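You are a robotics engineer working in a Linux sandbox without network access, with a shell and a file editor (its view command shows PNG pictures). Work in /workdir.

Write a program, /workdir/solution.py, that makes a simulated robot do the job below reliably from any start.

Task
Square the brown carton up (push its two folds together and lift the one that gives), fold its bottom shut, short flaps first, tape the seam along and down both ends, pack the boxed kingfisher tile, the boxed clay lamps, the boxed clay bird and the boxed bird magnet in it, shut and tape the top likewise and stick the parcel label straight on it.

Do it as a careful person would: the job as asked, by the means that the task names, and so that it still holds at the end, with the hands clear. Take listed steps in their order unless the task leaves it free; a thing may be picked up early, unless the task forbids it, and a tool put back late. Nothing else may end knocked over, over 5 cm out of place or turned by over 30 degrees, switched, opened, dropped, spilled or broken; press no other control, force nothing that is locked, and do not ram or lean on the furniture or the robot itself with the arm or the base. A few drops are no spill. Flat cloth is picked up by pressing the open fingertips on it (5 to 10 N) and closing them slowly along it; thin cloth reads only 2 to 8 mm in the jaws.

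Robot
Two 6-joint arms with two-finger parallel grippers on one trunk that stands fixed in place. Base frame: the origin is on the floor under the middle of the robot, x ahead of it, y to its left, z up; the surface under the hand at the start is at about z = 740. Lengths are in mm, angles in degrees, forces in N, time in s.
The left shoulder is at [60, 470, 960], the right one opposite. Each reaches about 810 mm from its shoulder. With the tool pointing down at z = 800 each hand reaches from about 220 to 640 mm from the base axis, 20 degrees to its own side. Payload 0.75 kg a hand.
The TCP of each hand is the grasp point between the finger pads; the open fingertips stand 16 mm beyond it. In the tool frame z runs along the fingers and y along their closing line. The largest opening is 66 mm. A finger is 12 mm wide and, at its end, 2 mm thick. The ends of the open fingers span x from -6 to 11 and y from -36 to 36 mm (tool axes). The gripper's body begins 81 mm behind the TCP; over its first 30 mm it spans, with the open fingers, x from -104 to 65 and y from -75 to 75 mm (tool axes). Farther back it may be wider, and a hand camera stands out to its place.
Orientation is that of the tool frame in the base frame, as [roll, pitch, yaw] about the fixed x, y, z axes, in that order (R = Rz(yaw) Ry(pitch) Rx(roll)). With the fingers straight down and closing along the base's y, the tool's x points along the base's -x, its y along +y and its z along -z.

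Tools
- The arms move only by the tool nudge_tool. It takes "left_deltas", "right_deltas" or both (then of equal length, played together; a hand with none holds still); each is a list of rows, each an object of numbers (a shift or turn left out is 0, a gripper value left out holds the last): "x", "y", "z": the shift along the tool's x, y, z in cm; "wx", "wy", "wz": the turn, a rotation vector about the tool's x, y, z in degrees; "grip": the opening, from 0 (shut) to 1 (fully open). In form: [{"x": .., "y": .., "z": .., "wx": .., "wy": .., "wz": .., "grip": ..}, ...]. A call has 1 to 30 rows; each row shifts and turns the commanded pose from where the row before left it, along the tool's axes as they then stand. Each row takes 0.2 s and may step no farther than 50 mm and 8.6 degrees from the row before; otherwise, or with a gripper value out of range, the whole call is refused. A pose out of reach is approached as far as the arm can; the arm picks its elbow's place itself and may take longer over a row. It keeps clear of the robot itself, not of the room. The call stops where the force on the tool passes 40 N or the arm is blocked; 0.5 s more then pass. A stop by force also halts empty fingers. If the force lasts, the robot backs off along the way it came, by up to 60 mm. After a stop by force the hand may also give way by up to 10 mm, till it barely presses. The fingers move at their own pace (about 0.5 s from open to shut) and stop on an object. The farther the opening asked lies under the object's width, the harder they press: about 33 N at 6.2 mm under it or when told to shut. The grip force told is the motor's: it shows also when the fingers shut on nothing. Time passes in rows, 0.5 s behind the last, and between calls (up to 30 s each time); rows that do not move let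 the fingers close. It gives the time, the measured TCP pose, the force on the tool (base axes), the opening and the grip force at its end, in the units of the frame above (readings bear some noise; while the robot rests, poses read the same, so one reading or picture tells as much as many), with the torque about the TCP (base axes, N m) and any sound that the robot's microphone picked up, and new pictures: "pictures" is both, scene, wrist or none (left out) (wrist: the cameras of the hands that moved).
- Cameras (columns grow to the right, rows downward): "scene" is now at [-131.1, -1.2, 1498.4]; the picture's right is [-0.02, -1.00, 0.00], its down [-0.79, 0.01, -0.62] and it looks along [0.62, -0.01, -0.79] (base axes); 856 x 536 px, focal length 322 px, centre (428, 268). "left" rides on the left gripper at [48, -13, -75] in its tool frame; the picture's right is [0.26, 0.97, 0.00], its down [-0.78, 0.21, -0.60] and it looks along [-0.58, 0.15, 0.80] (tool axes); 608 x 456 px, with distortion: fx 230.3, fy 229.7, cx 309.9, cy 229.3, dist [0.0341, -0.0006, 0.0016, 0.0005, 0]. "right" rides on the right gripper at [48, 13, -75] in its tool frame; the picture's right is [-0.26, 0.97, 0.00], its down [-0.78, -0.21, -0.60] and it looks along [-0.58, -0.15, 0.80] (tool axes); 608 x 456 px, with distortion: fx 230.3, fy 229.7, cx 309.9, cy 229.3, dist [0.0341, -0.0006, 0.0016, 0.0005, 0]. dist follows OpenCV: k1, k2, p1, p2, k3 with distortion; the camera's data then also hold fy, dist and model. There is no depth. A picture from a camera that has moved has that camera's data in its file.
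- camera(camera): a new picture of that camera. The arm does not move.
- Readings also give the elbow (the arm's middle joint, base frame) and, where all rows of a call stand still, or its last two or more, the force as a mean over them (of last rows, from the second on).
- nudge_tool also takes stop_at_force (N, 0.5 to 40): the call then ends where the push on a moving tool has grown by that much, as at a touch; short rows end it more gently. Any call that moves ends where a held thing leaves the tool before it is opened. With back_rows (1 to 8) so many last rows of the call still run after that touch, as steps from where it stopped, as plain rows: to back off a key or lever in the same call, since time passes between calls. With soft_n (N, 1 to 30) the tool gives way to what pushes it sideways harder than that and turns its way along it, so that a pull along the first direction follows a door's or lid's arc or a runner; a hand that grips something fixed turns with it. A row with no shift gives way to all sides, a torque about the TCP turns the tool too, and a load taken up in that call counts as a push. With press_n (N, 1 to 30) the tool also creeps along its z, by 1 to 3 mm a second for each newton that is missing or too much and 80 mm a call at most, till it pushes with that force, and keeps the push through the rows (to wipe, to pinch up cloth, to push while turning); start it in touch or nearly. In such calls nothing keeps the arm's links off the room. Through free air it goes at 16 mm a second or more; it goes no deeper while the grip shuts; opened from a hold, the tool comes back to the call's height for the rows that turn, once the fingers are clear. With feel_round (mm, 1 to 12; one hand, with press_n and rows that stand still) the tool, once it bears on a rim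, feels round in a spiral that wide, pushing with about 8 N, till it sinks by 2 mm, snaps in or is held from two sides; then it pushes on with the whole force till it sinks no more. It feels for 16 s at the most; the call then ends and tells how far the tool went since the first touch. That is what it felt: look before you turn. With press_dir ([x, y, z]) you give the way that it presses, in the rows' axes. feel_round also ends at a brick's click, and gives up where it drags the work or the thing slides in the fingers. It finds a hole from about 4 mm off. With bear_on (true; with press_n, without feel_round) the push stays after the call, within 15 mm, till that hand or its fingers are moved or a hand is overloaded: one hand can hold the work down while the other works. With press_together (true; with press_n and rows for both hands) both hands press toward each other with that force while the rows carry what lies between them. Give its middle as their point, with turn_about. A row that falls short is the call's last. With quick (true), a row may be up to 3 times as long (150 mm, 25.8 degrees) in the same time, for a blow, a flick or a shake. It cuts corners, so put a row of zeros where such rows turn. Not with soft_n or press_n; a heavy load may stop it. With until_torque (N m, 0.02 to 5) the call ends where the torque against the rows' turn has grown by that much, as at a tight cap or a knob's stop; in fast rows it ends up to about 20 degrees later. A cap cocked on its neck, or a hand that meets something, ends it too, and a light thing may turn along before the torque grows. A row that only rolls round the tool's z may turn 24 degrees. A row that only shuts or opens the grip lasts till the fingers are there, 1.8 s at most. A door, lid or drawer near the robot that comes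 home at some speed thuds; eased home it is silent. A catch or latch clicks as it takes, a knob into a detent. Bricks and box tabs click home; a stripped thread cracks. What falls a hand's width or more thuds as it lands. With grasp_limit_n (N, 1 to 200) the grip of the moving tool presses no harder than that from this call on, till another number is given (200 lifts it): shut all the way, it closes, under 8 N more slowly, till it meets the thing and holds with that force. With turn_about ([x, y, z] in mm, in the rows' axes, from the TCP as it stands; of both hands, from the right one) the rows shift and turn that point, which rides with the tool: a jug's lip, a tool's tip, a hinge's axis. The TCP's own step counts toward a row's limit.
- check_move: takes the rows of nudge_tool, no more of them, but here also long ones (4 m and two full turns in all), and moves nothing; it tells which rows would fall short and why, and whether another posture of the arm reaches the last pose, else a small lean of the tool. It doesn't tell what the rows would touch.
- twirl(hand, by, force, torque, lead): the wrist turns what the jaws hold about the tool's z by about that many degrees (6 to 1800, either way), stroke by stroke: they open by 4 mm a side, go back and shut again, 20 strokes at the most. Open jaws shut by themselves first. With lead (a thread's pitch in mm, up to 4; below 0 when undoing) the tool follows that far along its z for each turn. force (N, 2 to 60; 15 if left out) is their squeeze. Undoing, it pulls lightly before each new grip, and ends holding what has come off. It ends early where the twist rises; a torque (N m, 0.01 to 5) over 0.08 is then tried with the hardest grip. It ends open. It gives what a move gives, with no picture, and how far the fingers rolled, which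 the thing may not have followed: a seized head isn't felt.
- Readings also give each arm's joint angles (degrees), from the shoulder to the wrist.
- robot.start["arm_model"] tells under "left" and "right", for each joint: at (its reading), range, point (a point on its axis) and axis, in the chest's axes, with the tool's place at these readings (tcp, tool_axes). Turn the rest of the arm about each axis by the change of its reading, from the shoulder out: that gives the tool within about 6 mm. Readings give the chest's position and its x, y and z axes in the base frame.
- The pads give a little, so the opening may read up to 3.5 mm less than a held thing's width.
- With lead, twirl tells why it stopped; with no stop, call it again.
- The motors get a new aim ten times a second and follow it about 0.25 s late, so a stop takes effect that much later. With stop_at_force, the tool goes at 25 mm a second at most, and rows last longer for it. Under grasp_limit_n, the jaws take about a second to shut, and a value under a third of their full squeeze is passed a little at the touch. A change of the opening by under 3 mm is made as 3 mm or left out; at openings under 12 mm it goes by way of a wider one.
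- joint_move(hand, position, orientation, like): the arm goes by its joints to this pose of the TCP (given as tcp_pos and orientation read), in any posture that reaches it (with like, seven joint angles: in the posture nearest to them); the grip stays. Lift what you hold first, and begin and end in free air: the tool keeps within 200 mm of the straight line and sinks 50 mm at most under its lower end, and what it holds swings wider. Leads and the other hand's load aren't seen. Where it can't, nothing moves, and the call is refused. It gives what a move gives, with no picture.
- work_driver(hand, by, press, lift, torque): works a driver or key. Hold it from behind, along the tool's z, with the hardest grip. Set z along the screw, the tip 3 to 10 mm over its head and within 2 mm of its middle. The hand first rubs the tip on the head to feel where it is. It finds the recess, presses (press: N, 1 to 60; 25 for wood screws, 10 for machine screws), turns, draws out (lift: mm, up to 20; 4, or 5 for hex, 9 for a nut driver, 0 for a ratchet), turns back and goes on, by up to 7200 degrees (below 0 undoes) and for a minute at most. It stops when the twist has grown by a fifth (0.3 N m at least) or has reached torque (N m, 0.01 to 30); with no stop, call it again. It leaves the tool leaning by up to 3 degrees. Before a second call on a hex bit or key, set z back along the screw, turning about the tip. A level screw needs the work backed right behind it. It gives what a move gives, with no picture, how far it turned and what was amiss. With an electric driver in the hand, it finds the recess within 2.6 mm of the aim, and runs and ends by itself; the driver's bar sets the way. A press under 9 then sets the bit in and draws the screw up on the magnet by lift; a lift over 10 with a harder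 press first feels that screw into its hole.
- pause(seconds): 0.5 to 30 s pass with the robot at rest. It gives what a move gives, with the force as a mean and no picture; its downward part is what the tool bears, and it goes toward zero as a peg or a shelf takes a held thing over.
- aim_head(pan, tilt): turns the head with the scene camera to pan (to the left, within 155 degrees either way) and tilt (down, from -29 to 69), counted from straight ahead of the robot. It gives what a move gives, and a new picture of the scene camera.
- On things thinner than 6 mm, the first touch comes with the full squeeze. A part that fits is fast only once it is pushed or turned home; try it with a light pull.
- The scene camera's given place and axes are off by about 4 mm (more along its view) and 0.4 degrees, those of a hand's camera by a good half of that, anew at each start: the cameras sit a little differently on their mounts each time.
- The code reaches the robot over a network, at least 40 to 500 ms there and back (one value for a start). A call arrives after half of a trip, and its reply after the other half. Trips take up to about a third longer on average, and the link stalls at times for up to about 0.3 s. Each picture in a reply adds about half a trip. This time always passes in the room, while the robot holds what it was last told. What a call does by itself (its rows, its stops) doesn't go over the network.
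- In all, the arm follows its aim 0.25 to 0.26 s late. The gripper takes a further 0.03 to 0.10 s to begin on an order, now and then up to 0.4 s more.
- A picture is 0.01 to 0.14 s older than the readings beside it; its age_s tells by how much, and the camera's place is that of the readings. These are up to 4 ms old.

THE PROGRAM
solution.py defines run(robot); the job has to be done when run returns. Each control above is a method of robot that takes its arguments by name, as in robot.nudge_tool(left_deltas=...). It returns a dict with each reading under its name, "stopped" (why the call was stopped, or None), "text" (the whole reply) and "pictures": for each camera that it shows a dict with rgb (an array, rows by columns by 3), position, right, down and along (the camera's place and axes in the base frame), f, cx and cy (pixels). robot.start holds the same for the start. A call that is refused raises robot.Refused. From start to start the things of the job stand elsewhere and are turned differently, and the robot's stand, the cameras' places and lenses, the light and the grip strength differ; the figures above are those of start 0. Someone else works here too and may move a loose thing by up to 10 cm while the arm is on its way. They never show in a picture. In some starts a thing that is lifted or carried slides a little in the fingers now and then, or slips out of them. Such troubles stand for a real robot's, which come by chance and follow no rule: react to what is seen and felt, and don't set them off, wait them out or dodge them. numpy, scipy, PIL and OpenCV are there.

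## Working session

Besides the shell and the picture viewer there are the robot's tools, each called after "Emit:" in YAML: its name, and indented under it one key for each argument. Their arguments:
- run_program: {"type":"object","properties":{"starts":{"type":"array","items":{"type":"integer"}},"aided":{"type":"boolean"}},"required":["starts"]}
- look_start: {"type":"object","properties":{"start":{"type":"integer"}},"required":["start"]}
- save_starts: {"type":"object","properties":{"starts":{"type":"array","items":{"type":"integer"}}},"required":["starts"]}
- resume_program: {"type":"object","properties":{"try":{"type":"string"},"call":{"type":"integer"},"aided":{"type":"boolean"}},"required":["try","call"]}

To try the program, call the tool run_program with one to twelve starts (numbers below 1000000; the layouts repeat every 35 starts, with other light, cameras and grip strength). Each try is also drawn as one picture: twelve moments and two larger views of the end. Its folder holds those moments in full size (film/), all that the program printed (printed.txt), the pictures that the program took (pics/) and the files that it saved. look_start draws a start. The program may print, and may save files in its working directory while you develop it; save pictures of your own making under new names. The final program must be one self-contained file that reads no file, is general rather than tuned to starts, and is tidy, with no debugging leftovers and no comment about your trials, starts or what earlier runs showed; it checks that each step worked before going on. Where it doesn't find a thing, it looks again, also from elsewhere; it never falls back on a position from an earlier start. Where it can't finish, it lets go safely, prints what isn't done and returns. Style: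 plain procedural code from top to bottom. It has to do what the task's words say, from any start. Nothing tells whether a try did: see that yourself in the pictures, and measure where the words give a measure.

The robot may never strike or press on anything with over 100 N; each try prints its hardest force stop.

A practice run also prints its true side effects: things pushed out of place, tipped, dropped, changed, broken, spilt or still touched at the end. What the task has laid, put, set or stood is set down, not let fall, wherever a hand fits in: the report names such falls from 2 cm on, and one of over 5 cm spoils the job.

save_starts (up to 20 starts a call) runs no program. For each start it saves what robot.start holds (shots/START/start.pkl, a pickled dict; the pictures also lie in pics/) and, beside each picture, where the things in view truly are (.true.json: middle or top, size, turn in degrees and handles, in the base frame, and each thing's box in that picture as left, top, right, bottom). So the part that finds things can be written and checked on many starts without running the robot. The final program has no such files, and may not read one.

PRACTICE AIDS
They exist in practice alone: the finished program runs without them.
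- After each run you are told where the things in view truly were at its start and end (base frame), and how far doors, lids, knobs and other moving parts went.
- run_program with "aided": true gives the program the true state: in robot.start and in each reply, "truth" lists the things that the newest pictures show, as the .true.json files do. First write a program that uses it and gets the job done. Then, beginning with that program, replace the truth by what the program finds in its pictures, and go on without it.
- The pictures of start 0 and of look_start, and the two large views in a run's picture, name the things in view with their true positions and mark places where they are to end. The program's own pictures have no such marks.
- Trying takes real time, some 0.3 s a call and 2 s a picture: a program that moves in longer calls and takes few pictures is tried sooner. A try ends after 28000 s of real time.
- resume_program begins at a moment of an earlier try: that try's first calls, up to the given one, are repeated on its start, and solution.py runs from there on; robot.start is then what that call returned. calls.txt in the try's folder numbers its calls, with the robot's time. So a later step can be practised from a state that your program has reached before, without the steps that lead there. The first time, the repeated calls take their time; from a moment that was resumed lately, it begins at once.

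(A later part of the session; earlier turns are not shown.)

```bash
cd /workdir && sed -n 1,330p src/e_steps.py
```

```text
# ---------------------------------------------------------------- closing in

def close_in(hover, find, within=6):
    """Hover at a thing and look again from there, till it lies where it was last seen. Gives what hovering gave."""
    for _ in range(5):
        result, postures = hover(), [ARM[hand].q for hand in HANDS]
        if find() < within:
            return result if all(ARM[hand].q is q for hand, q in zip(HANDS, postures)) else hover()
    raise Failed("a thing would not keep still")


def begin_both(options, route, enough, own=None):
    """Choose a route about the carton for each hand, and go with shut fingers to where they begin."""
    def hover():
        chosen = {hand: roomiest(hand, options, lambda option: route(hand, option), enough, clear_of=loose_points()) for hand in HANDS}
        travel(*[chosen[hand][1] for hand in HANDS], grip={"left": 0, "right": 0})
        return chosen

    for hand in HANDS:
        ARM[hand].push_at = own(hand) if own else TIP
    routes = {hand: route(hand, option) for hand, (_, _, option) in close_in(hover, find_carton, 10).items()}
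    both(routes, 0, rest=0)
    return routes


# ---------------------------------------------------------------- squaring up

CORNER, EDGE = np.array([6, 0, 16.0]), np.array([0, -33, 16.0])  # of the shut left fingertips, of the open right one


def fold_stop(out, up, tilt=20, across=-35):
    """The left hand's pose with its shut fingertips beside the left fold."""
    c, e, n = sleeve()
    return at(c - e * (105 + out) + n * across + Z * up, tool(e * sin(tilt) - Z * cos(tilt), x=e), CORNER)


def fold_lifter(out, up, angle=2):
    """The right hand's pose with one fingertip at the right fold, which first rises from the elbow: the shoulder bears the push."""
    c, e, n = sleeve()
    point = c + e * (105 + out + 150 * cos(angle)) - n * 35 + Z * (up + 150 * (sin(angle) - sin(2)))
    tilt, sway = np.interp(angle, [10, 80], [18, 45]), np.interp(angle, [2, 10, 25], [-2, 3, 0])
    return at(point, turn(unit(cross(Z, point - SHOULDER["right"])) * sway) @ tool(-e * sin(tilt) - Z * cos(tilt), x=-n), EDGE)


def swivelled(hand, angle):
    """The flat carton as it lies when a hand has dragged its end round by an angle."""
    c, e, _ = sleeve()
    return carton_state(c + (e - rot_z(-angle) @ e) * (75 - 108 * MIRROR[hand]), NOW.box.az - angle, "sleeve", 2)


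def swivel_needed(hand, spare):
    """By how much the flat carton has to turn for the right hand to clear the gun, or the left one the robot."""
    box, states = NOW.box, [swivelled(hand, angle) for angle in range(25)]
    roll = np.array([NOW.gun.middle + rot_z(NOW.gun.az) @ [39 + 55 * cos(a), 7.5 + 55 * sin(a), 28] for a in range(0, 360, 10)])
    for angle, NOW.box in enumerate(states):
        if NOW.box.az < -106 or spare < (fold_stop(0, 0)[0][0] - 392 if hand == "left" else hand_clearance(fold_lifter(7, 0), 66, roll)):
            break
    NOW.box = box
    return angle


def swivel_flat(hand):
    """Turn the flat carton by dragging one end along under the fingertips."""
    angle, (c, e, n), side = swivel_needed(hand, 10), sleeve(), MIRROR[hand]
    ARM[hand].push_at = TIP

    def on_carton(by, up):
        along = rot_z(-by) @ e * side
        point = c + e * (75 - 108 * side) + along * 258 - n * 35 + Z * (up + 10 + side)
        return {hand: at(point, leaning(along, 18, 45 + 45 * side))}

    travel(**{hand: roomiest(hand, (130, 100), lambda high: [on_carton(0, up)[hand] for up in (high, 0)], 5)[1]}, grip={hand: 0})
    go(**on_carton(0, 65))
    if find_flat() < 10:
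        go(**on_carton(0, 13))
        go(**on_carton(0, 0), speed=30, push={hand: -Z * 7})
        go(**on_carton(angle, 0), speed=35, push={hand: -n * side * 3 - Z * 7}, rest=3)
        go(**on_carton(angle, 20), push={hand: 0 * Z}, speed=60, rest=0)
        go(**on_carton(angle, 110))
        NOW.box = swivelled(hand, angle)
        find_flat()


def hover_at_folds():
    """Bring the hands over the folds. Gives the left one's tilt and place along its fold, chosen clear of the goods."""
    for hand in HANDS * 2:
        if swivel_needed(hand, 3):
            swivel_flat(hand)
    things, options = loose_points(), [(tilt, across) for across in (-35, -10, 15, 40) for tilt in (20, 11)]
    choice = max(options, key=lambda option: min(hand_clearance(fold_stop(6, 4, *option), 0, things), 5))
    high, low = (fold_stop(8, 150, *choice), fold_lifter(8, 150)), (fold_stop(-10, 60, *choice), fold_lifter(6, 75))
    travel(*[roomiest(hand, [0], lambda _: [a, b])[1] for hand, a, b in zip(HANDS, high, low)], grip={"left": 0, "right": 66})
    go(*low)
    return choice


def open_carton():
    """Push the two folds together, lift the right one till the walls stand, and pin the carton down by that fold."""
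    def stop(out, up=0, angle=0):
        return fold_stop(out, floor + up, np.interp(angle, [45, 70], [tilt, 28]), across)

    def span():
        return np.linalg.norm(where("right", EDGE) - where("left", CORNER))

    def raise_wall(angle, push, **options):
        go(stop(0.5, 0, angle), fold_lifter(0.5, asked, angle), speed=np.interp(angle, [2, 25], [20, 50]),
           push={"left": e * push - min(push, 5) * Z, "right": -(e * cos(angle) + Z * sin(angle)) * push}, **options)

    tilt, across = close_in(hover_at_folds, find_flat)
    ARM["left"].push_at, ARM["right"].push_at = CORNER, EDGE
    (_, e, _), floor = sleeve(), 12 * sin(tilt)

    # Feel for the table with both hands.
    go([stop(-10, 17), stop(6, 15)], fold_lifter(7, 18), speed=80, rest=0)
    go(stop(6, -6), fold_lifter(6, -5), speed=25, rest=3)
    felt, table = where("left", CORNER)[2] - TABLE, where("right", EDGE)[2] - TABLE - 0.8
    log("table %.1f %.1f" % (felt - floor, table), tilt, across, force("left")[2], force("right")[2])  # DEV
    if max(felt - floor, table) > 6.5:
        raise Failed("the fingertips did not get down beside the folds")
    floor, asked = felt, table + NOW.edge_height
    go(stop(6), fold_lifter(8, asked + 4), speed=30, rest=0)
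    go(left=stop(-2), speed=20, push={"left": -2 * Z})
    NOW.box.middle = NOW.box.middle + e * max(0, (where("left", CORNER) - NOW.box.middle) @ e + 107)

    # The right fingertip has to meet the fold's edge: lower it lifts the whole carton, higher it slips over.
    for _ in range(5):
        go(stop(1), fold_lifter(6, asked + 4), push={"left": -2 * Z, "right": 0 * Z}, speed=30, rest=1)
        for push in (3, 8):
            raise_wall(2, push)
            wrong = where("right", EDGE)[2] - TABLE - table - NOW.edge_height
            if abs(wrong) > 2:
                break
        log("edge off %.1f s%.1f" % (wrong, span()))  # DEV
        if abs(wrong) < 1.2:
            break
        asked -= 0.7 * np.clip(wrong, -3, 3)
    for push in (16, 22, 26):
        if span() < 353:
            NOW.edge_height -= 1
            raise Failed("a fingertip slipped over its fold")
        raise_wall(2, push)
        if (force("right") - force("left")) @ e > 52:
            break

    flat = span()
    for angle, share in ((5, 1), (8, 0.9), (11, 0.8), (16, 0.7), (25, 0.55)):
        raise_wall(angle, push * share)
    log("span %.1f -> %.1f push %d" % (flat, span(), push))  # DEV
    if not 2.2 < flat - span() < 16:
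        for angle in (16, 8, 2):
            raise_wall(angle, 6)
        NOW.edge_height += 1.3 if flat - span() < 8 else -0.7
        raise Failed("the fold did not give")
    for angle, push in ((35, 8), (50, 5), (65, 4), (77, 5), (85, 11)):
        raise_wall(angle, push)
    go(stop(14, 14, 90), fold_lifter(0.5, asked, 89), push={"left": 0 * Z, "right": -e * 1.5 - Z * 11}, speed=30)
    go(left=[stop(30, 46, 90), stop(60, 156, 90)], speed=100)
    NOW.box.shear = 90


def flap_grip():
    """Where the left bottom flap of the lying carton is pinched."""
    c, e, n = sleeve()
    return c - e * 105 + 75 * (e * cos(NOW.box.shear) + Z * sin(NOW.box.shear)) - n * 100.5 + Z * 3.5


def stand_carton(pinned):
    """Pinch the left bottom flap, overbend the creases while the right hand pins the carton, and stand it bottom up."""
    ARM["left"].push_at = np.zeros(3)
    goal = np.r_[work_place(), 963.5]

    def pinching(e, pitch):
        n = cross(Z, e)
        return tool(n * cos(pitch) - Z * sin(pitch), x=-Z * cos(pitch) - n * sin(pitch))

    def flip(hand, pitch, point):
        """From the pinch up and round to the work place; the right jaws let their flap turn."""
        e, middle, poses = sleeve()[1], point + sleeve()[1] * LONG, []
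        for share in np.linspace(0, 1, 10):
            side = rot_z(wrap(-90 - NOW.box.az) * share) @ e
            place = middle + (goal - middle) * share + Z * (40 - 25 * share + 45 * sin(180 * share))
            turned = min(share / 0.88, 1) * min(90, 127 - pitch) if hand == "left" else np.interp(share, [0, 0.88, 1], [0, 24, 38])
            poses.append((place + side * LONG * MIRROR[hand], pinching(side, pitch + turned)))
        return poses

    def route(hand, pitch, point):
        e = sleeve()[1]
        place, rotation = point + e * LONG * (1 + MIRROR[hand]), pinching(e, pitch)
        back = place - sleeve()[2] * 50
        return [(back + e * 30 * MIRROR[hand] + Z * 90, rotation), (back + Z * 55, rotation), (place, rotation)] + flip(hand, pitch, point)

    left, first, pitch = roomiest("left", (35, 40, 45, 30), lambda pitch: route("left", pitch, flap_grip()), 12)
    travel(left=first, grip={"left": 66})
    for tries_left in (2, 1, 0):
        close_in(lambda: go(left=route("left", pitch, flap_grip())[1], grip={"left": 66}), find_sleeve, 12)
        point, (_, e, n) = flap_grip(), sleeve()
        go(left=route("left", pitch, point)[2], speed=60)
        settle("left", own=np.zeros(3), within=2)
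        jaws(20, left=0)
        if 0.3 < opening("left") < 9:
            break
        jaws(left=66)
        if not tries_left:
            raise Failed("the left hand missed the flap")
    if pinned:
        arc = [(point + 210 * (Z * sin(a) + e * (1 - cos(a))), pinching(e, pitch)) for a in np.linspace(0, 48, 7)]
        go(arc[1:], aim("right"), speed=100, push={"right": -4 * Z})
        call("pause", seconds=8)
        go(arc[-2::-1], shifted("right", Z * 30 + e * 25), speed=100, push={"right": 0 * Z})
    point = point + e * max(8, (point + e * 2 * LONG)[1] - 80)
    go(left=(point, pinching(e, pitch)), speed=60)
    NOW.box.middle, NOW.box.shear = np.r_[(point + e * 105 + n * 100.5)[:2], TABLE], 90
    ARM["right"].push_at = np.zeros(3)
    find_sleeve()
    right, first, _ = roomiest("right", (35, 42, 50, 58), lambda pitch: route("right", pitch, point), 12)
    travel(right=first, grip={"right": 66})
    go(right=right[1])
    go(right=right[2], speed=60)
    jaws(5, right=0)
    go(flip("left", pitch, point), right[3:], speed=120, spin=30)
    go(*[[shifted(hand, -Z * 12), shifted(hand, X * 16 - Z * 14)] for hand in HANDS], speed=40)
    jaws(left=30, right=30)
    go(*[(aim(hand)[0] + Z * 58 - X * 20, turn(-Y * 10) @ aim(hand)[1]) for hand in HANDS])
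    NOW.box = carton_state(work_place(), -90, "bottom up")
    find_stood()


# ---------------------------------------------------------------- the flaps

def lead_in(angle, up=42):
    """Places (out, up) from a flap's hinge for a fingertip that gets under the splayed flap and raises it."""
    if angle > -8:
        return [(25, up)]
    return [(FLAP * sin(-angle) + 22, FLAP * cos(angle) - 16)] + [(FLAP * sin(-a) + 7, FLAP * cos(a) - 16) for a in np.linspace(angle, -10, 3)]


def fold_short_flaps(farthest, seconds):
    """Fold both short flaps deep into the carton and hold them, so that they stay down."""
    def route(hand, sway):
        (top, e, m), lead = lid(), lead_in(min(NOW.box.flaps[:2]))
        out = e * MIRROR[hand]

        def pose(x, z, angle=0):
            rotation = turn(e * (sway + np.interp(angle, [90, 150], [0, 9 - sway]))) @ leaning(out, np.interp(angle, [95, 150], [25, 1]), 90 * MIRROR[hand])
            return at(top + out * (LONG + x) + Z * (z - 5.75) + m * 8, rotation)

        arc = np.r_[np.linspace(0, farthest, 11), np.linspace(farthest, 60, 6)[1:]]
        return ([pose(lead[0][0], 110)] + [pose(*place) for place in lead]
                + [pose(4 * cos(a) - 42 * sin(a), 42 * cos(a) + 2 * sin(a), a) for a in arc] + [pose(-10, 110)])

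    routes = begin_both((0, 8, -8), route, 10)
    both(routes, 1, speed=120)
    both(routes, 2, -6, speed=70)
    call("pause", seconds=seconds)
    both(routes, -6, 99, speed=90)
    NOW.box.flaps[:2], NOW.box.shear = 86, np.clip(NOW.box.shear, 87.5, 92.5)
    find_flaps(0, 1)


def fold_long_flaps(seconds):
    """Fold both long flaps over the short ones and hold them; they spring back about half way.

    The hands push against each other. If one flap is already down, its hand first pins the carton by it.
    """
    def route(hand, option):
        (top, e, m), lead = lid(), lead_in(min(NOW.box.flaps[2:]), 67)
        side, out = e * MIRROR[hand], -m * MIRROR[hand]
        arc = [(a, np.interp(a, [0, 16, 60], [67, 66, 48])) for a in np.r_[np.linspace(0, 94, 7), 70, 50, 30]]
        places = [(lead[0][0], 105)] + lead + [(5 * cos(a) - r * sin(a), r * cos(a) + 5 * sin(a)) for a, r in arc] + [(0, 105)]
        return [at(top - e * 20 - side * 3 + out * (WIDE + x) + Z * (z - 1.75), leaning(rot_z(option[0]) @ side, option[1])) for x, z in places]

    routes = begin_both([(0, 43), (10, 43), (-10, 43), (0, 50), (20, 45), (-20, 45)], route, 15)
    both(routes, 1, speed=120)
    if max(NOW.box.flaps[2:]) > 30:
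        for hand in HANDS[::1 if NOW.box.flaps[2] > NOW.box.flaps[3] else -1]:
            go(**{hand: routes[hand][2:-4]}, speed=60)
            go(**{hand: routes[hand][-5]}, push={hand: -Z * 8})
    else:
        both(routes, 2, -4, speed=60)
    call("pause", seconds=seconds)
    both(routes, -4, push={hand: 0 * Z for hand in HANDS}, speed=60, rest=0)
    both(routes, -3, 99, speed=80)
    NOW.box.flaps[2:] = 48
    find_flaps(2, 3)


def within_reach(step, *arguments):
    """Do a step where the carton stands or, if the hands can't, at the work place."""
    try:
        step(*arguments)
    except OutOfReach:
        shift_carton(work_place(), -90, 0.5)
        step(*arguments)


def fold_flaps():
    """Short flaps first, again if they rise too far for the long ones to pass; then the long ones."""
    for farthest, seconds in ((152, 12), (156, 20), (160, 28)):
        if min(NOW.box.flaps[:2]) < 82 and max(NOW.box.flaps[2:]) < 25:
            within_reach(fold_short_flaps, farthest, seconds)
    if min(NOW.box.flaps[:2]) < 75:
        raise Failed("the short flaps would not stay folded")
    for seconds in (10, 20, 28):
        if min(NOW.box.flaps[2:]) < 40:
            within_reach(fold_long_flaps, seconds)
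    if min(NOW.box.flaps[2:]) < 35:
        raise Failed("the long flaps would not stay folded")


def splay_flaps():
    """Bend the four top flaps outward, out of the gripper's way."""
    def route(hand, sway):
        (top, e, m), poses = lid(), []
        side = e * MIRROR[hand]
        out, half, farthest = (side, LONG, 80) if short else (-m * MIRROR[hand], WIDE, 105)
        for a in np.r_[-18, np.linspace(0, farthest, 7)]:
            tilt = np.interp(a, [0, farthest], [5, 15] if short else [28, 15])
            rotation = leaning(rot_z(sway) @ side, tilt, 90 * MIRROR[hand] * short - sway)
            poses.append(at(top - e * 30 * (not short) + out * (half + 55 * sin(a) - 5 * cos(a)) + Z * (55 * cos(a) + 3 * sin(a) - 1.75 - 4 * short), rotation))
        return [(poses[0][0] + Z * 55, poses[0][1])] + poses + [(poses[-1][0] + Z * 105 + side * 20, poses[-1][1])]

    for short, pair in ((True, [0, 1]), (False, [2, 3])) * 2:
        if max(NOW.box.flaps[pair]) > -25:
            routes = begin_both((0, 20, -20, 40, -40), route, 10)
            both(routes, 1, speed=100)
            both(routes, 2, -1, speed=70)
            call("pause", seconds=2)
            both(routes, -1, speed=90)
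```

```bash
cd /workdir && sed -n 330,762p src/e_steps.py
```

```text
            both(routes, -1, speed=90)
            NOW.box.flaps[pair] = -35 if short else -42
            find_flaps(*pair)


# ---------------------------------------------------------------- moving the carton

def clasping(hand, point, e, sway, tilt, out=0):
    """The pose that lays the back of the shut fingers against the end wall beside a point in the carton."""
    side = e * MIRROR[hand]
    return at(point + side * (LONG + out), turn(e * sway) @ leaning(side, tilt, 90 * MIRROR[hand]), finger_back(hand))


def finger_back(hand):
    return TIP + Y * 2 * MIRROR[hand]


def squeeze(e, newtons):
    return {hand: -e * MIRROR[hand] * newtons for hand in HANDS}


def carry_clasped(stations, options):
    """Clasp the end walls and carry the carton through what stations() lists: (point, azimuth of e, roll about e)."""
    def route(hand, option):
        def pose(station, up=0, out=0):
            return clasping(hand, station[0] + Z * up, rot_z(station[1]) @ X, option[0] + station[2], option[1], out)

        way = stations()
        return [pose(way[0], 60, 45), pose(way[0], 0, 14)] + [pose(station) for station in way] + [pose(way[-1], 0, 15), pose(way[-1], 60, 45)]

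    routes = begin_both(options, route, 18, finger_back)
    both(routes, 1)
    both(routes, 2, speed=40, push=squeeze(lid()[1], 9))
    both(routes, 3, -2, speed=70, spin=22, push=squeeze(rot_z(stations()[-1][1]) @ X, 9), rest=3)
    both(routes, -2, speed=60, push=squeeze(X, 0))
    both(routes, -1)


def shift_carton(place, az, slack=1):
    """Bring the standing carton to a place and a heading, unless it is about there."""
    box = NOW.box

    def stations():
        start, goal = lid()[0] - Z * 42, np.r_[place, lid()[0][2] - 42]
        lift = 20 if box.stance == "bottom up" else 0
        return ([(start, box.az, 0)] + [(start + (goal - start) * s + Z * lift, box.az + (az - box.az) * s, 0) for s in np.linspace(0, 1, 5)]
                + [(goal, az, 0)])

    for _ in range(3):
        if np.linalg.norm(box.middle[:2] - place) < 20 * slack and abs(box.az - az) < 7 * slack:
            return
        if min(box.flaps[:2]) < -20:
            raise Failed("the open carton cannot be clasped")
        tilts = (27, 35) if min(box.flaps[:2]) > 60 else (42, 48, 37)
        carry_clasped(stations, [(sway, tilt) for tilt in tilts for sway in (0, 15, -15, 30, -30, 45, -45)])
        box.middle, box.az = np.r_[place, TABLE], az
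        find_carton()
    raise Failed("the carton could not be moved")


def roll_carton(stance):
    """Roll the carton a quarter turn away from the robot: most of it in the air, the rest over its edge."""
    box, first = NOW.box, stance == "on its side"
    before, after = (118.75, 78.5) if first else (78.5, 60.0)  # the hands' height over the table
    goal = np.r_[roll_place()[0] if first else work_place()[0], roll_place()[1], TABLE]

    def stations():
        start = box.middle - lid()[2] * 7.75 * (not first)
        way = [(start + Z * before, box.az, 35), (start + Z * (before + 15), box.az, 35)]
        for roll, gap in ((18, 8), (35, 8), (52, 8), (70, 1), (80, 0), (90, -4)):
            share, landed = min(roll / 52, 1), max(roll, 70)
            place = start + (goal - X * (before - before * sin(landed) + after * cos(landed)) - start) * share
            way.append((place + Z * (before * cos(roll) + after * sin(roll) + gap), box.az + (-90 - box.az) * share, 35 - min(roll, 75)))
        return way

    carry_clasped(stations, [(sway, tilt) for tilt in ((28, 35, 42, 48) if first else (42, 48, 36, 54)) for sway in (0, -8, 8, -15, 15)])
    NOW.box = carton_state(goal[:2] + [7.75 * first, 0], -90, stance)
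    find_carton()


# ---------------------------------------------------------------- the tape gun

def grip_gun(axes, middle):
    """Note how the gun lies in the right hand."""
    NOW.held = SimpleNamespace(axes=axes, middle=middle)
    ARM["right"].load_at, ARM["right"].push_at = middle + axes @ GUN_WEIGHT_AT, middle + axes @ GUN_ROLLER


def gun_pitch():
    """The angle by which the gun's head has sunk from the tool's x toward its z."""
    return azimuth(NOW.held.axes[[0, 2], 0])


def pivot_gun_to(pitch):
    """Note that the gun has turned between the pads."""
    change = rot_y(gun_pitch() - pitch)
    grip_gun(change @ NOW.held.axes, change @ NOW.held.middle)


def gun_at(point, axes, own):
    return at(point, axes @ NOW.held.axes.T, NOW.held.middle + NOW.held.axes @ own)


def gun_over_board(up):
    return gun_at(NOW.gun.middle + Z * up - X * min(up, 50) * 0.2, rot_z(NOW.gun.az), np.zeros(3))


def gun_way_round():
    """Poses that lead the gun from over its place to where it hangs beside the carton."""
    level = rot_y(-49) @ np.diag([1, -1, -1.0])
    return [(np.array(place, float), rot_z(az) @ rot_y(dip) @ level.T)
            for place, az, dip in ((np.r_[NOW.gun.middle[:2] - [38, 17], 1000], -10, 40), ([400, -250, 1060], -80, 50), ([440, -230, 1090], -148, 75))]


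def hanging(rise):
    """The right arm's joint angles with the gun hanging and the fingers rising by an angle."""
    return posture("right", (np.array([490, -220, 1110.0]), tool(rot_z(30) @ X * cos(rise) + Z * sin(rise), x=-Z)))


def take_gun():
    """Take the gun by its handle, and let it swing in a light grip till it stands square to the fingers."""
    arm, axes = ARM["right"], rot_y(-47) @ np.diag([1, -1, -1.0])
    grip_gun(axes, -axes @ GUN_GRIP)
    arm.push_at = np.zeros(3)

    def hover():
        high = [q for q in inverse("right", gun_over_board(120)) if q[4] > 0]
        if not high:
            raise Failed("the gun is out of reach")
        if np.linalg.norm(aim("right")[0] - gun_over_board(55)[0]) > 25:
            travel(right=high[0], grip={"right": 42})
        go(right=gun_over_board(55))

    close_in(hover, find_gun)
    go(right=[gun_over_board(35), gun_over_board(0)], speed=45)
    settle("right", own=np.zeros(3), within=1.5)
    jaws(right=0)
    if not 17 < opening("right") < 28:
        raise Failed("the right hand missed the gun")
    arm.holds, arm.load, NOW.gun_place = "gun", GUN_WEIGHT, NOW.gun_place or pose_of(NOW.gun)
    go(right=shifted("right", Z * 70), speed=50)
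    pivot_gun_to(49)
    go(right=[shifted("right", Z * 70)] + gun_way_round())
    rise = 12
    swing(right=hanging(rise))
    for _ in range(4):
        jaws(8, right=0)
        call("pause", seconds=2)
        jaws(right=0)
        pivot_gun_to(22 - rise if rise == 12 else 3)
        find_held_gun()
        if gun_pitch() < 6:
            break
        rise = min(rise + gun_pitch() - 2, 45)
        swing(right=hanging(rise))


def return_gun():
    """Let the gun swing back to how it was taken, and lay it where it lay."""
    note(NOW.gun, NOW.gun_place)
    if gun_pitch() < 40:
        swing(right=hanging(0))
        jaws(8, right=0)
        swing(right=hanging(-30))
        go(right=forward("right", hanging(-72)), spin=25)
        jaws(right=0)
        pivot_gun_to(49)
        go(right=gun_way_round()[::-1], rest=0)
    go(right=gun_over_board(120))
    find_held_gun()
    go(right=gun_over_board(25))
    ARM["right"].load = 1.5
    go(right=gun_over_board(-1), speed=40)
    jaws(right=42)
    ARM["right"].holds, ARM["right"].load, NOW.gun_place = None, 0.0, None
    go(right=[shifted("right", Z * 50 - X * 15), shifted("right", Z * 160 - X * 30)])


def hold_flaps():
    """Press both long flaps down with the open left fingers, toward the near end of the seam."""
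    def route(tilt):
        top, e, _ = lid()
        return [at(top - e * 55 + Z * up, leaning(-e, tilt)) for up in (90, 55, 25, 0)]

    def hover():
        _, first, tilt = roomiest("left", (35, 45, 28), route, 10)
        travel(left=first, grip={"left": 66})
        return tilt

    ARM["left"].push_at = TIP
    poses = route(close_in(hover, find_carton, 10))
    go(left=poses[:2])
    go(left=poses[2], speed=40)
    go(left=poses[3], speed=30, push={"left": -Z * 15})
    NOW.box.flaps[:] = 90


def lay_tape():
    """Roll the tape up one end, along the seam and down the other end, and cut it."""
    top, e, m = lid()
    wall = LONG + 13.75

    def roller(along, up, lean):
        """The gun with its roller so far along the seam and over the top, its handle leaning forward."""
        return gun_at(top - e * along + Z * up, turn(m * -lean) @ np.column_stack([-Z, e, -m]), GUN_ROLLER)

    def roll(*places, push=(0, 0), **options):
        go(right=[roller(*place) for place in places], push={"right": -e * push[0] + Z * push[1]}, **options)

    roll((-wall - 50, 60, -15), (-wall - 50, 20, -15), (-wall - 12, -45, -38), speed=100)
    settle("right", own=ARM["right"].push_at)
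    for push in (6, 13):
        roll((-wall, -45, -38), push=(push, 0), speed=30, rest=3)
    for up in (-24, -2):
        roll((-wall, up, -38), push=(11, 2), speed=25)
    roll((-wall - 2, 0, -38), speed=25)
    roll((-wall, 22, -30), (-100, 24, -20), speed=40)
    roll((-100, 12, -15), push=(0, -7), speed=40)
    roll((-10, 12, -15), push=(0, -7), speed=40)

    aside = leaning(rot_z(35) @ m, 40, -90)
    go(left=shifted("left", Z * 30), push={"left": 0 * Z}, speed=60)
    ARM["left"].push_at = own = finger_back("left")
    go(left=[at(top + m * 85 - e * 50 + Z * 40, aside, own), at(top + m * 55 + Z * 12, aside, own)], grip={"left": 0})
    go(left=at(top + m * 55, aside, own), push={"left": -Z * 14}, speed=40)

    roll((103, 12, -15), push=(0, -7), speed=40)
    roll((103, 18, -15), speed=40)
    roll((wall, 16, 20), (wall + 8, 0, 64), speed=60)
    for push in (7, 12):
        roll((wall, 0, 64), push=(-push, 0), speed=30, rest=3)
    for up, lean in ((-22, 62), (-44, 57)):
        roll((wall, up, lean), push=(-12, -2), speed=25)
    roll((wall + 1, -48, 55), speed=25)
    roll(*[(wall + 1 + max(0, 24.5 * cos(lean) - 10.5 * sin(lean) - 12), -48, lean) for lean in (45, 36, 28, 20)], speed=25, spin=20)
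    roll((wall + 40, -40, 30), (wall + 50, 50, 10), (0, 70, 0), speed=90)
    go(left=shifted("left", Z * 30), push={"left": 0 * Z}, speed=60)
    go(left=shifted("left", Z * 40 + m * 50 + Y * 60))


def tape_seam(place):
    """Tape the folded flaps, put the gun back, turn the carton square at a place, and look the tape over."""
    shift_carton(*tape_place())
    hold_flaps()
    take_gun()
    find_carton(movable=())
    lay_tape()
    return_gun()
    find_carton()
    shift_carton(place, -90)
    if not is_taped():
        raise Failed("the tape does not cover the seam and both ends")


# ---------------------------------------------------------------- the goods

def plan_setting(name, grip):
    """How to set a good into the carton with a grip (fingertips and tool axes, in the good's axes); None if out of reach."""
    size, (along, across), (top, e, m) = NOW.goods[name].size, GOODS[name].place, lid()
    walls, floor, options = dotted(carton_faces(NOW.box)), np.r_[(top + e * along + m * across)[:2], TABLE + (7 if along else 3.5)], []
    for flip, roll, pitch in itertools.product((90, -90), (0, 7, 13), (0, 8, -8, 16, -16)):
        axes = turn(m * -roll * np.sign(along)) @ turn(e * pitch) @ rot_z(NOW.box.az + flip)
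        rest = at(floor + Z * (2 + np.abs(axes[2]) @ size / 2) + axes @ grip[0], axes @ grip[1])
        options.append((min(hand_clearance(rest, size[1] + 7, walls), 6) - (roll + abs(pitch)) / 8, rest, flip))
    inward = -unit(e * along + m * across)
    for _, rest, flip in sorted(options, key=lambda item: -item[0])[:12]:
        poses = [(rest[0] + Z * up + inward * off, rest[1]) for up, off in ((170, 28), (55, 12), (0, 0))]
        spare, first = room("left", poses)
        if spare > 6:
            return SimpleNamespace(poses=poses, first=first, middle=floor + Z * size[2] / 2, az=NOW.box.az + flip)
    return None


def taking(good, grip):
    """The poses over a good and at it."""
    return [at(good.middle + rot_z(good.az) @ grip[0] + Z * up, rot_z(good.az) @ grip[1]) for up in (140, 50, 0)]


def plan_taking(name):
    """The grip for a good, the opening to take it with and the joint angles to begin at."""
    good, (_, width, height), options = NOW.goods[name], NOW.goods[name].size, []
    others, carton = loose_points(name), dotted(carton_faces(NOW.box), 10)
    for flip, tilt, shift, depth, spare in itertools.product((0, 180), (0, 14, -14, 28, -28), (0, 10, -10), (min(height - 9, 20), 12), (20, 10)):
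        grip = np.array([shift, 0, height / 2 - depth]), rot_z(flip) @ rot_y(tilt) @ np.diag([-1, 1, -1.0])
        pose, wide = taking(good, grip)[2], min(66, width + spare)
        if margin(posture("left", pose)) > 6:
            clear = min([hand_clearance(pose, wide, others), 4] + [hand_clearance((pose[0] + Z * up, pose[1]), wide, carton) - 4 for up in (0, 40, 80)])
            merit = clear * 2 - abs(tilt) / 4 - abs(shift) / 6 + depth / 3 + (wide - width) / 3
            options.append((merit, grip, wide, clear))
    for _, grip, wide, clear in sorted(options, key=lambda item: -item[0]):
        spare, first = room("left", taking(good, grip))
        if spare > 5 and plan_setting(name, grip):
            log("take", name, "clear %.0f" % clear)  # DEV
            return grip, wide, first
    raise OutOfReach("the " + name + " is out of reach")


def take_good(name):
    """Lift a good, and note the grip on it."""
    def hover():
        grip, wide, first = plan_taking(name)
        travel(left=first, grip={"left": wide})
        go(left=taking(good, grip)[1])
        ARM["left"].taken = first, taking(good, grip)[2]
        return grip

    good, ARM["left"].push_at = NOW.goods[name], np.zeros(3)
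    good.grip = close_in(hover, lambda: find_good(name))
    poses = taking(good, good.grip)
    go(left=(poses[2][0] + Z * (good.size[2] / 2 - good.grip[0][2] + 8), poses[2][1]), speed=80)
    settle("left")
    go(left=poses[2], speed=30)
    if miss("left")[2] > 5:
        raise Failed("a finger landed on the " + name)
    settle("left")
    jaws(12, left=0)
    if not holds_good(name):
        raise Failed("the left hand missed the " + name)
    ARM["left"].holds = name
    go(left=poses[0], speed=110)


def set_good(name):
    """See how a good lies in the fingers, and set it down in the carton."""
    def hover():
        plan = plan_setting(name, good.grip)
        if plan is None:
            raise OutOfReach("the " + name + " cannot be set into the carton")
        travel(left=plan.first)
        return plan

    good = NOW.goods[name]
    close_in(hover, lambda: max(find_carton(movable=["right"]), find_held_good(name)), 12)
    plan = hover()
    go(left=plan.poses[1], speed=100)
    settle("left")
    go(left=plan.poses[2], speed=40)
    jaws(left=good.size[1] + 7)
    ARM["left"].holds, good.middle, good.az = None, plan.middle, plan.az
    go(left=plan.poses[1::-1], speed=100)
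    find_packed(name)


def pack(name):
    """Bring a good into the carton from wherever it is."""
    if ARM["left"].holds is None and not in_carton(NOW.goods[name].middle):
        travel(right=lookout("right", lid()[0], (330, 300, 1090)), grip={"right": 66})
        take_good(name)
    if ARM["left"].holds:
        set_good(name)
    if not in_carton(NOW.goods[name].middle):
        raise Failed("the " + name + " is not in the carton")
    NOW.packed[name] = NOW.goods.pop(name)


# ---------------------------------------------------------------- the label

def take_label():
    """Pinch the end that the feeder holds out and draw the label off."""
    def pose(option, back, up):
        along = rot_z(NOW.label.az) @ X
        return at(NOW.label.middle - along * (38 + back) + Z * up, tool(along * cos(option[0]) - Z * sin(option[0]), y=option[1] * Z))

    def route(option):
        return [pose(option, *place) for place in ((45, 35), (45, 0), (0, 0), (110, 30))]

    def hover():
        poses, first, NOW.pinch = roomiest("right", [(pitch, side) for pitch in (30, 38, 45, 52, 60, 24) for side in (-1, 1)], route, 14)
        travel(right=first, grip={"right": 8 + 38 * sin(NOW.pinch[0])})
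        go(right=poses[1])
        ARM["right"].taken = first, poses[2]

    ARM["right"].push_at = TIP
    close_in(hover, find_label)
    poses = route(NOW.pinch)
    go(right=poses[1])
    settle("right")
    go(right=poses[2], speed=40)
    settle("right")
    jaws(20, right=0)
    ARM["right"].holds = "label"
    go(right=poses[3], speed=45)
    swing(right=np.clip(nearest("right", pose(NOW.pinch, 110, 170), ARM["right"].q), JOINT_LOW + 5, JOINT_HIGH - 5))


def stick_label():
    """Lay the label lengthwise on the near half of the top, far end first, and press it on."""
    def place():
        top, e, m = lid()
        return top - m * 32, e

    def laying(pitch, twist=0, aside=0):
        middle, e = place()
        e = rot_z(twist) @ e
        middle, rotation = middle - cross(Z, e) * aside, tool(-e * cos(pitch) - Z * sin(pitch), y=NOW.pinch[1] * Z)
        arc = [(pitch + 12, 45)] + [(a, 0) for a in np.linspace(pitch + 12, 0, 4)]
        poses = [at(middle - e * (57 - 99 * cos(a)) + Z * (max(99 * sin(a) + 3, 3 + 14 * sin(pitch)) + up), rotation) for a, up in arc]
        return poses + [at(middle + e * back + Z * up, rotation) for back, up in ((52, 6), (85, 6), (130, 60))]

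    def dab(along, up):
        middle, e = place()
        return at(middle - e * along + Z * up, leaning(-e, 30))

    def press(along):
        go(left=[dab(along, 14)], push={"left": 0 * Z}, speed=80, rest=0)
        go(left=dab(along, 0), push={"left": -Z * 7}, speed=30, rest=4)

    def release():
        go(left=shifted("left", Z * 14), push={"left": 0 * Z}, speed=60, rest=0)

    def hover():
        _, first, pitch = roomiest("right", (30, 38, 45), laying, 10)
        travel(room("left", [dab(110, 90), dab(43, 0)])[1], first, grip={"left": 46})
        return pitch

    ARM["left"].push_at = TIP
    pitch = close_in(hover, lambda: find_carton(movable=["left"]), 10)
    poses = laying(pitch, *find_held_label())
    go(right=poses[0])
    settle("right")
    go(right=poses[1:5], speed=45)
    press(43)
    release()
    press(12)
    jaws(right=8)
    ARM["right"].holds = None
    go(right=poses[5:7], speed=30)
    go(right=poses[7])
    for along in (-16, -44):
        release()
        press(along)
    release()
    go(left=dab(110, 90))
```

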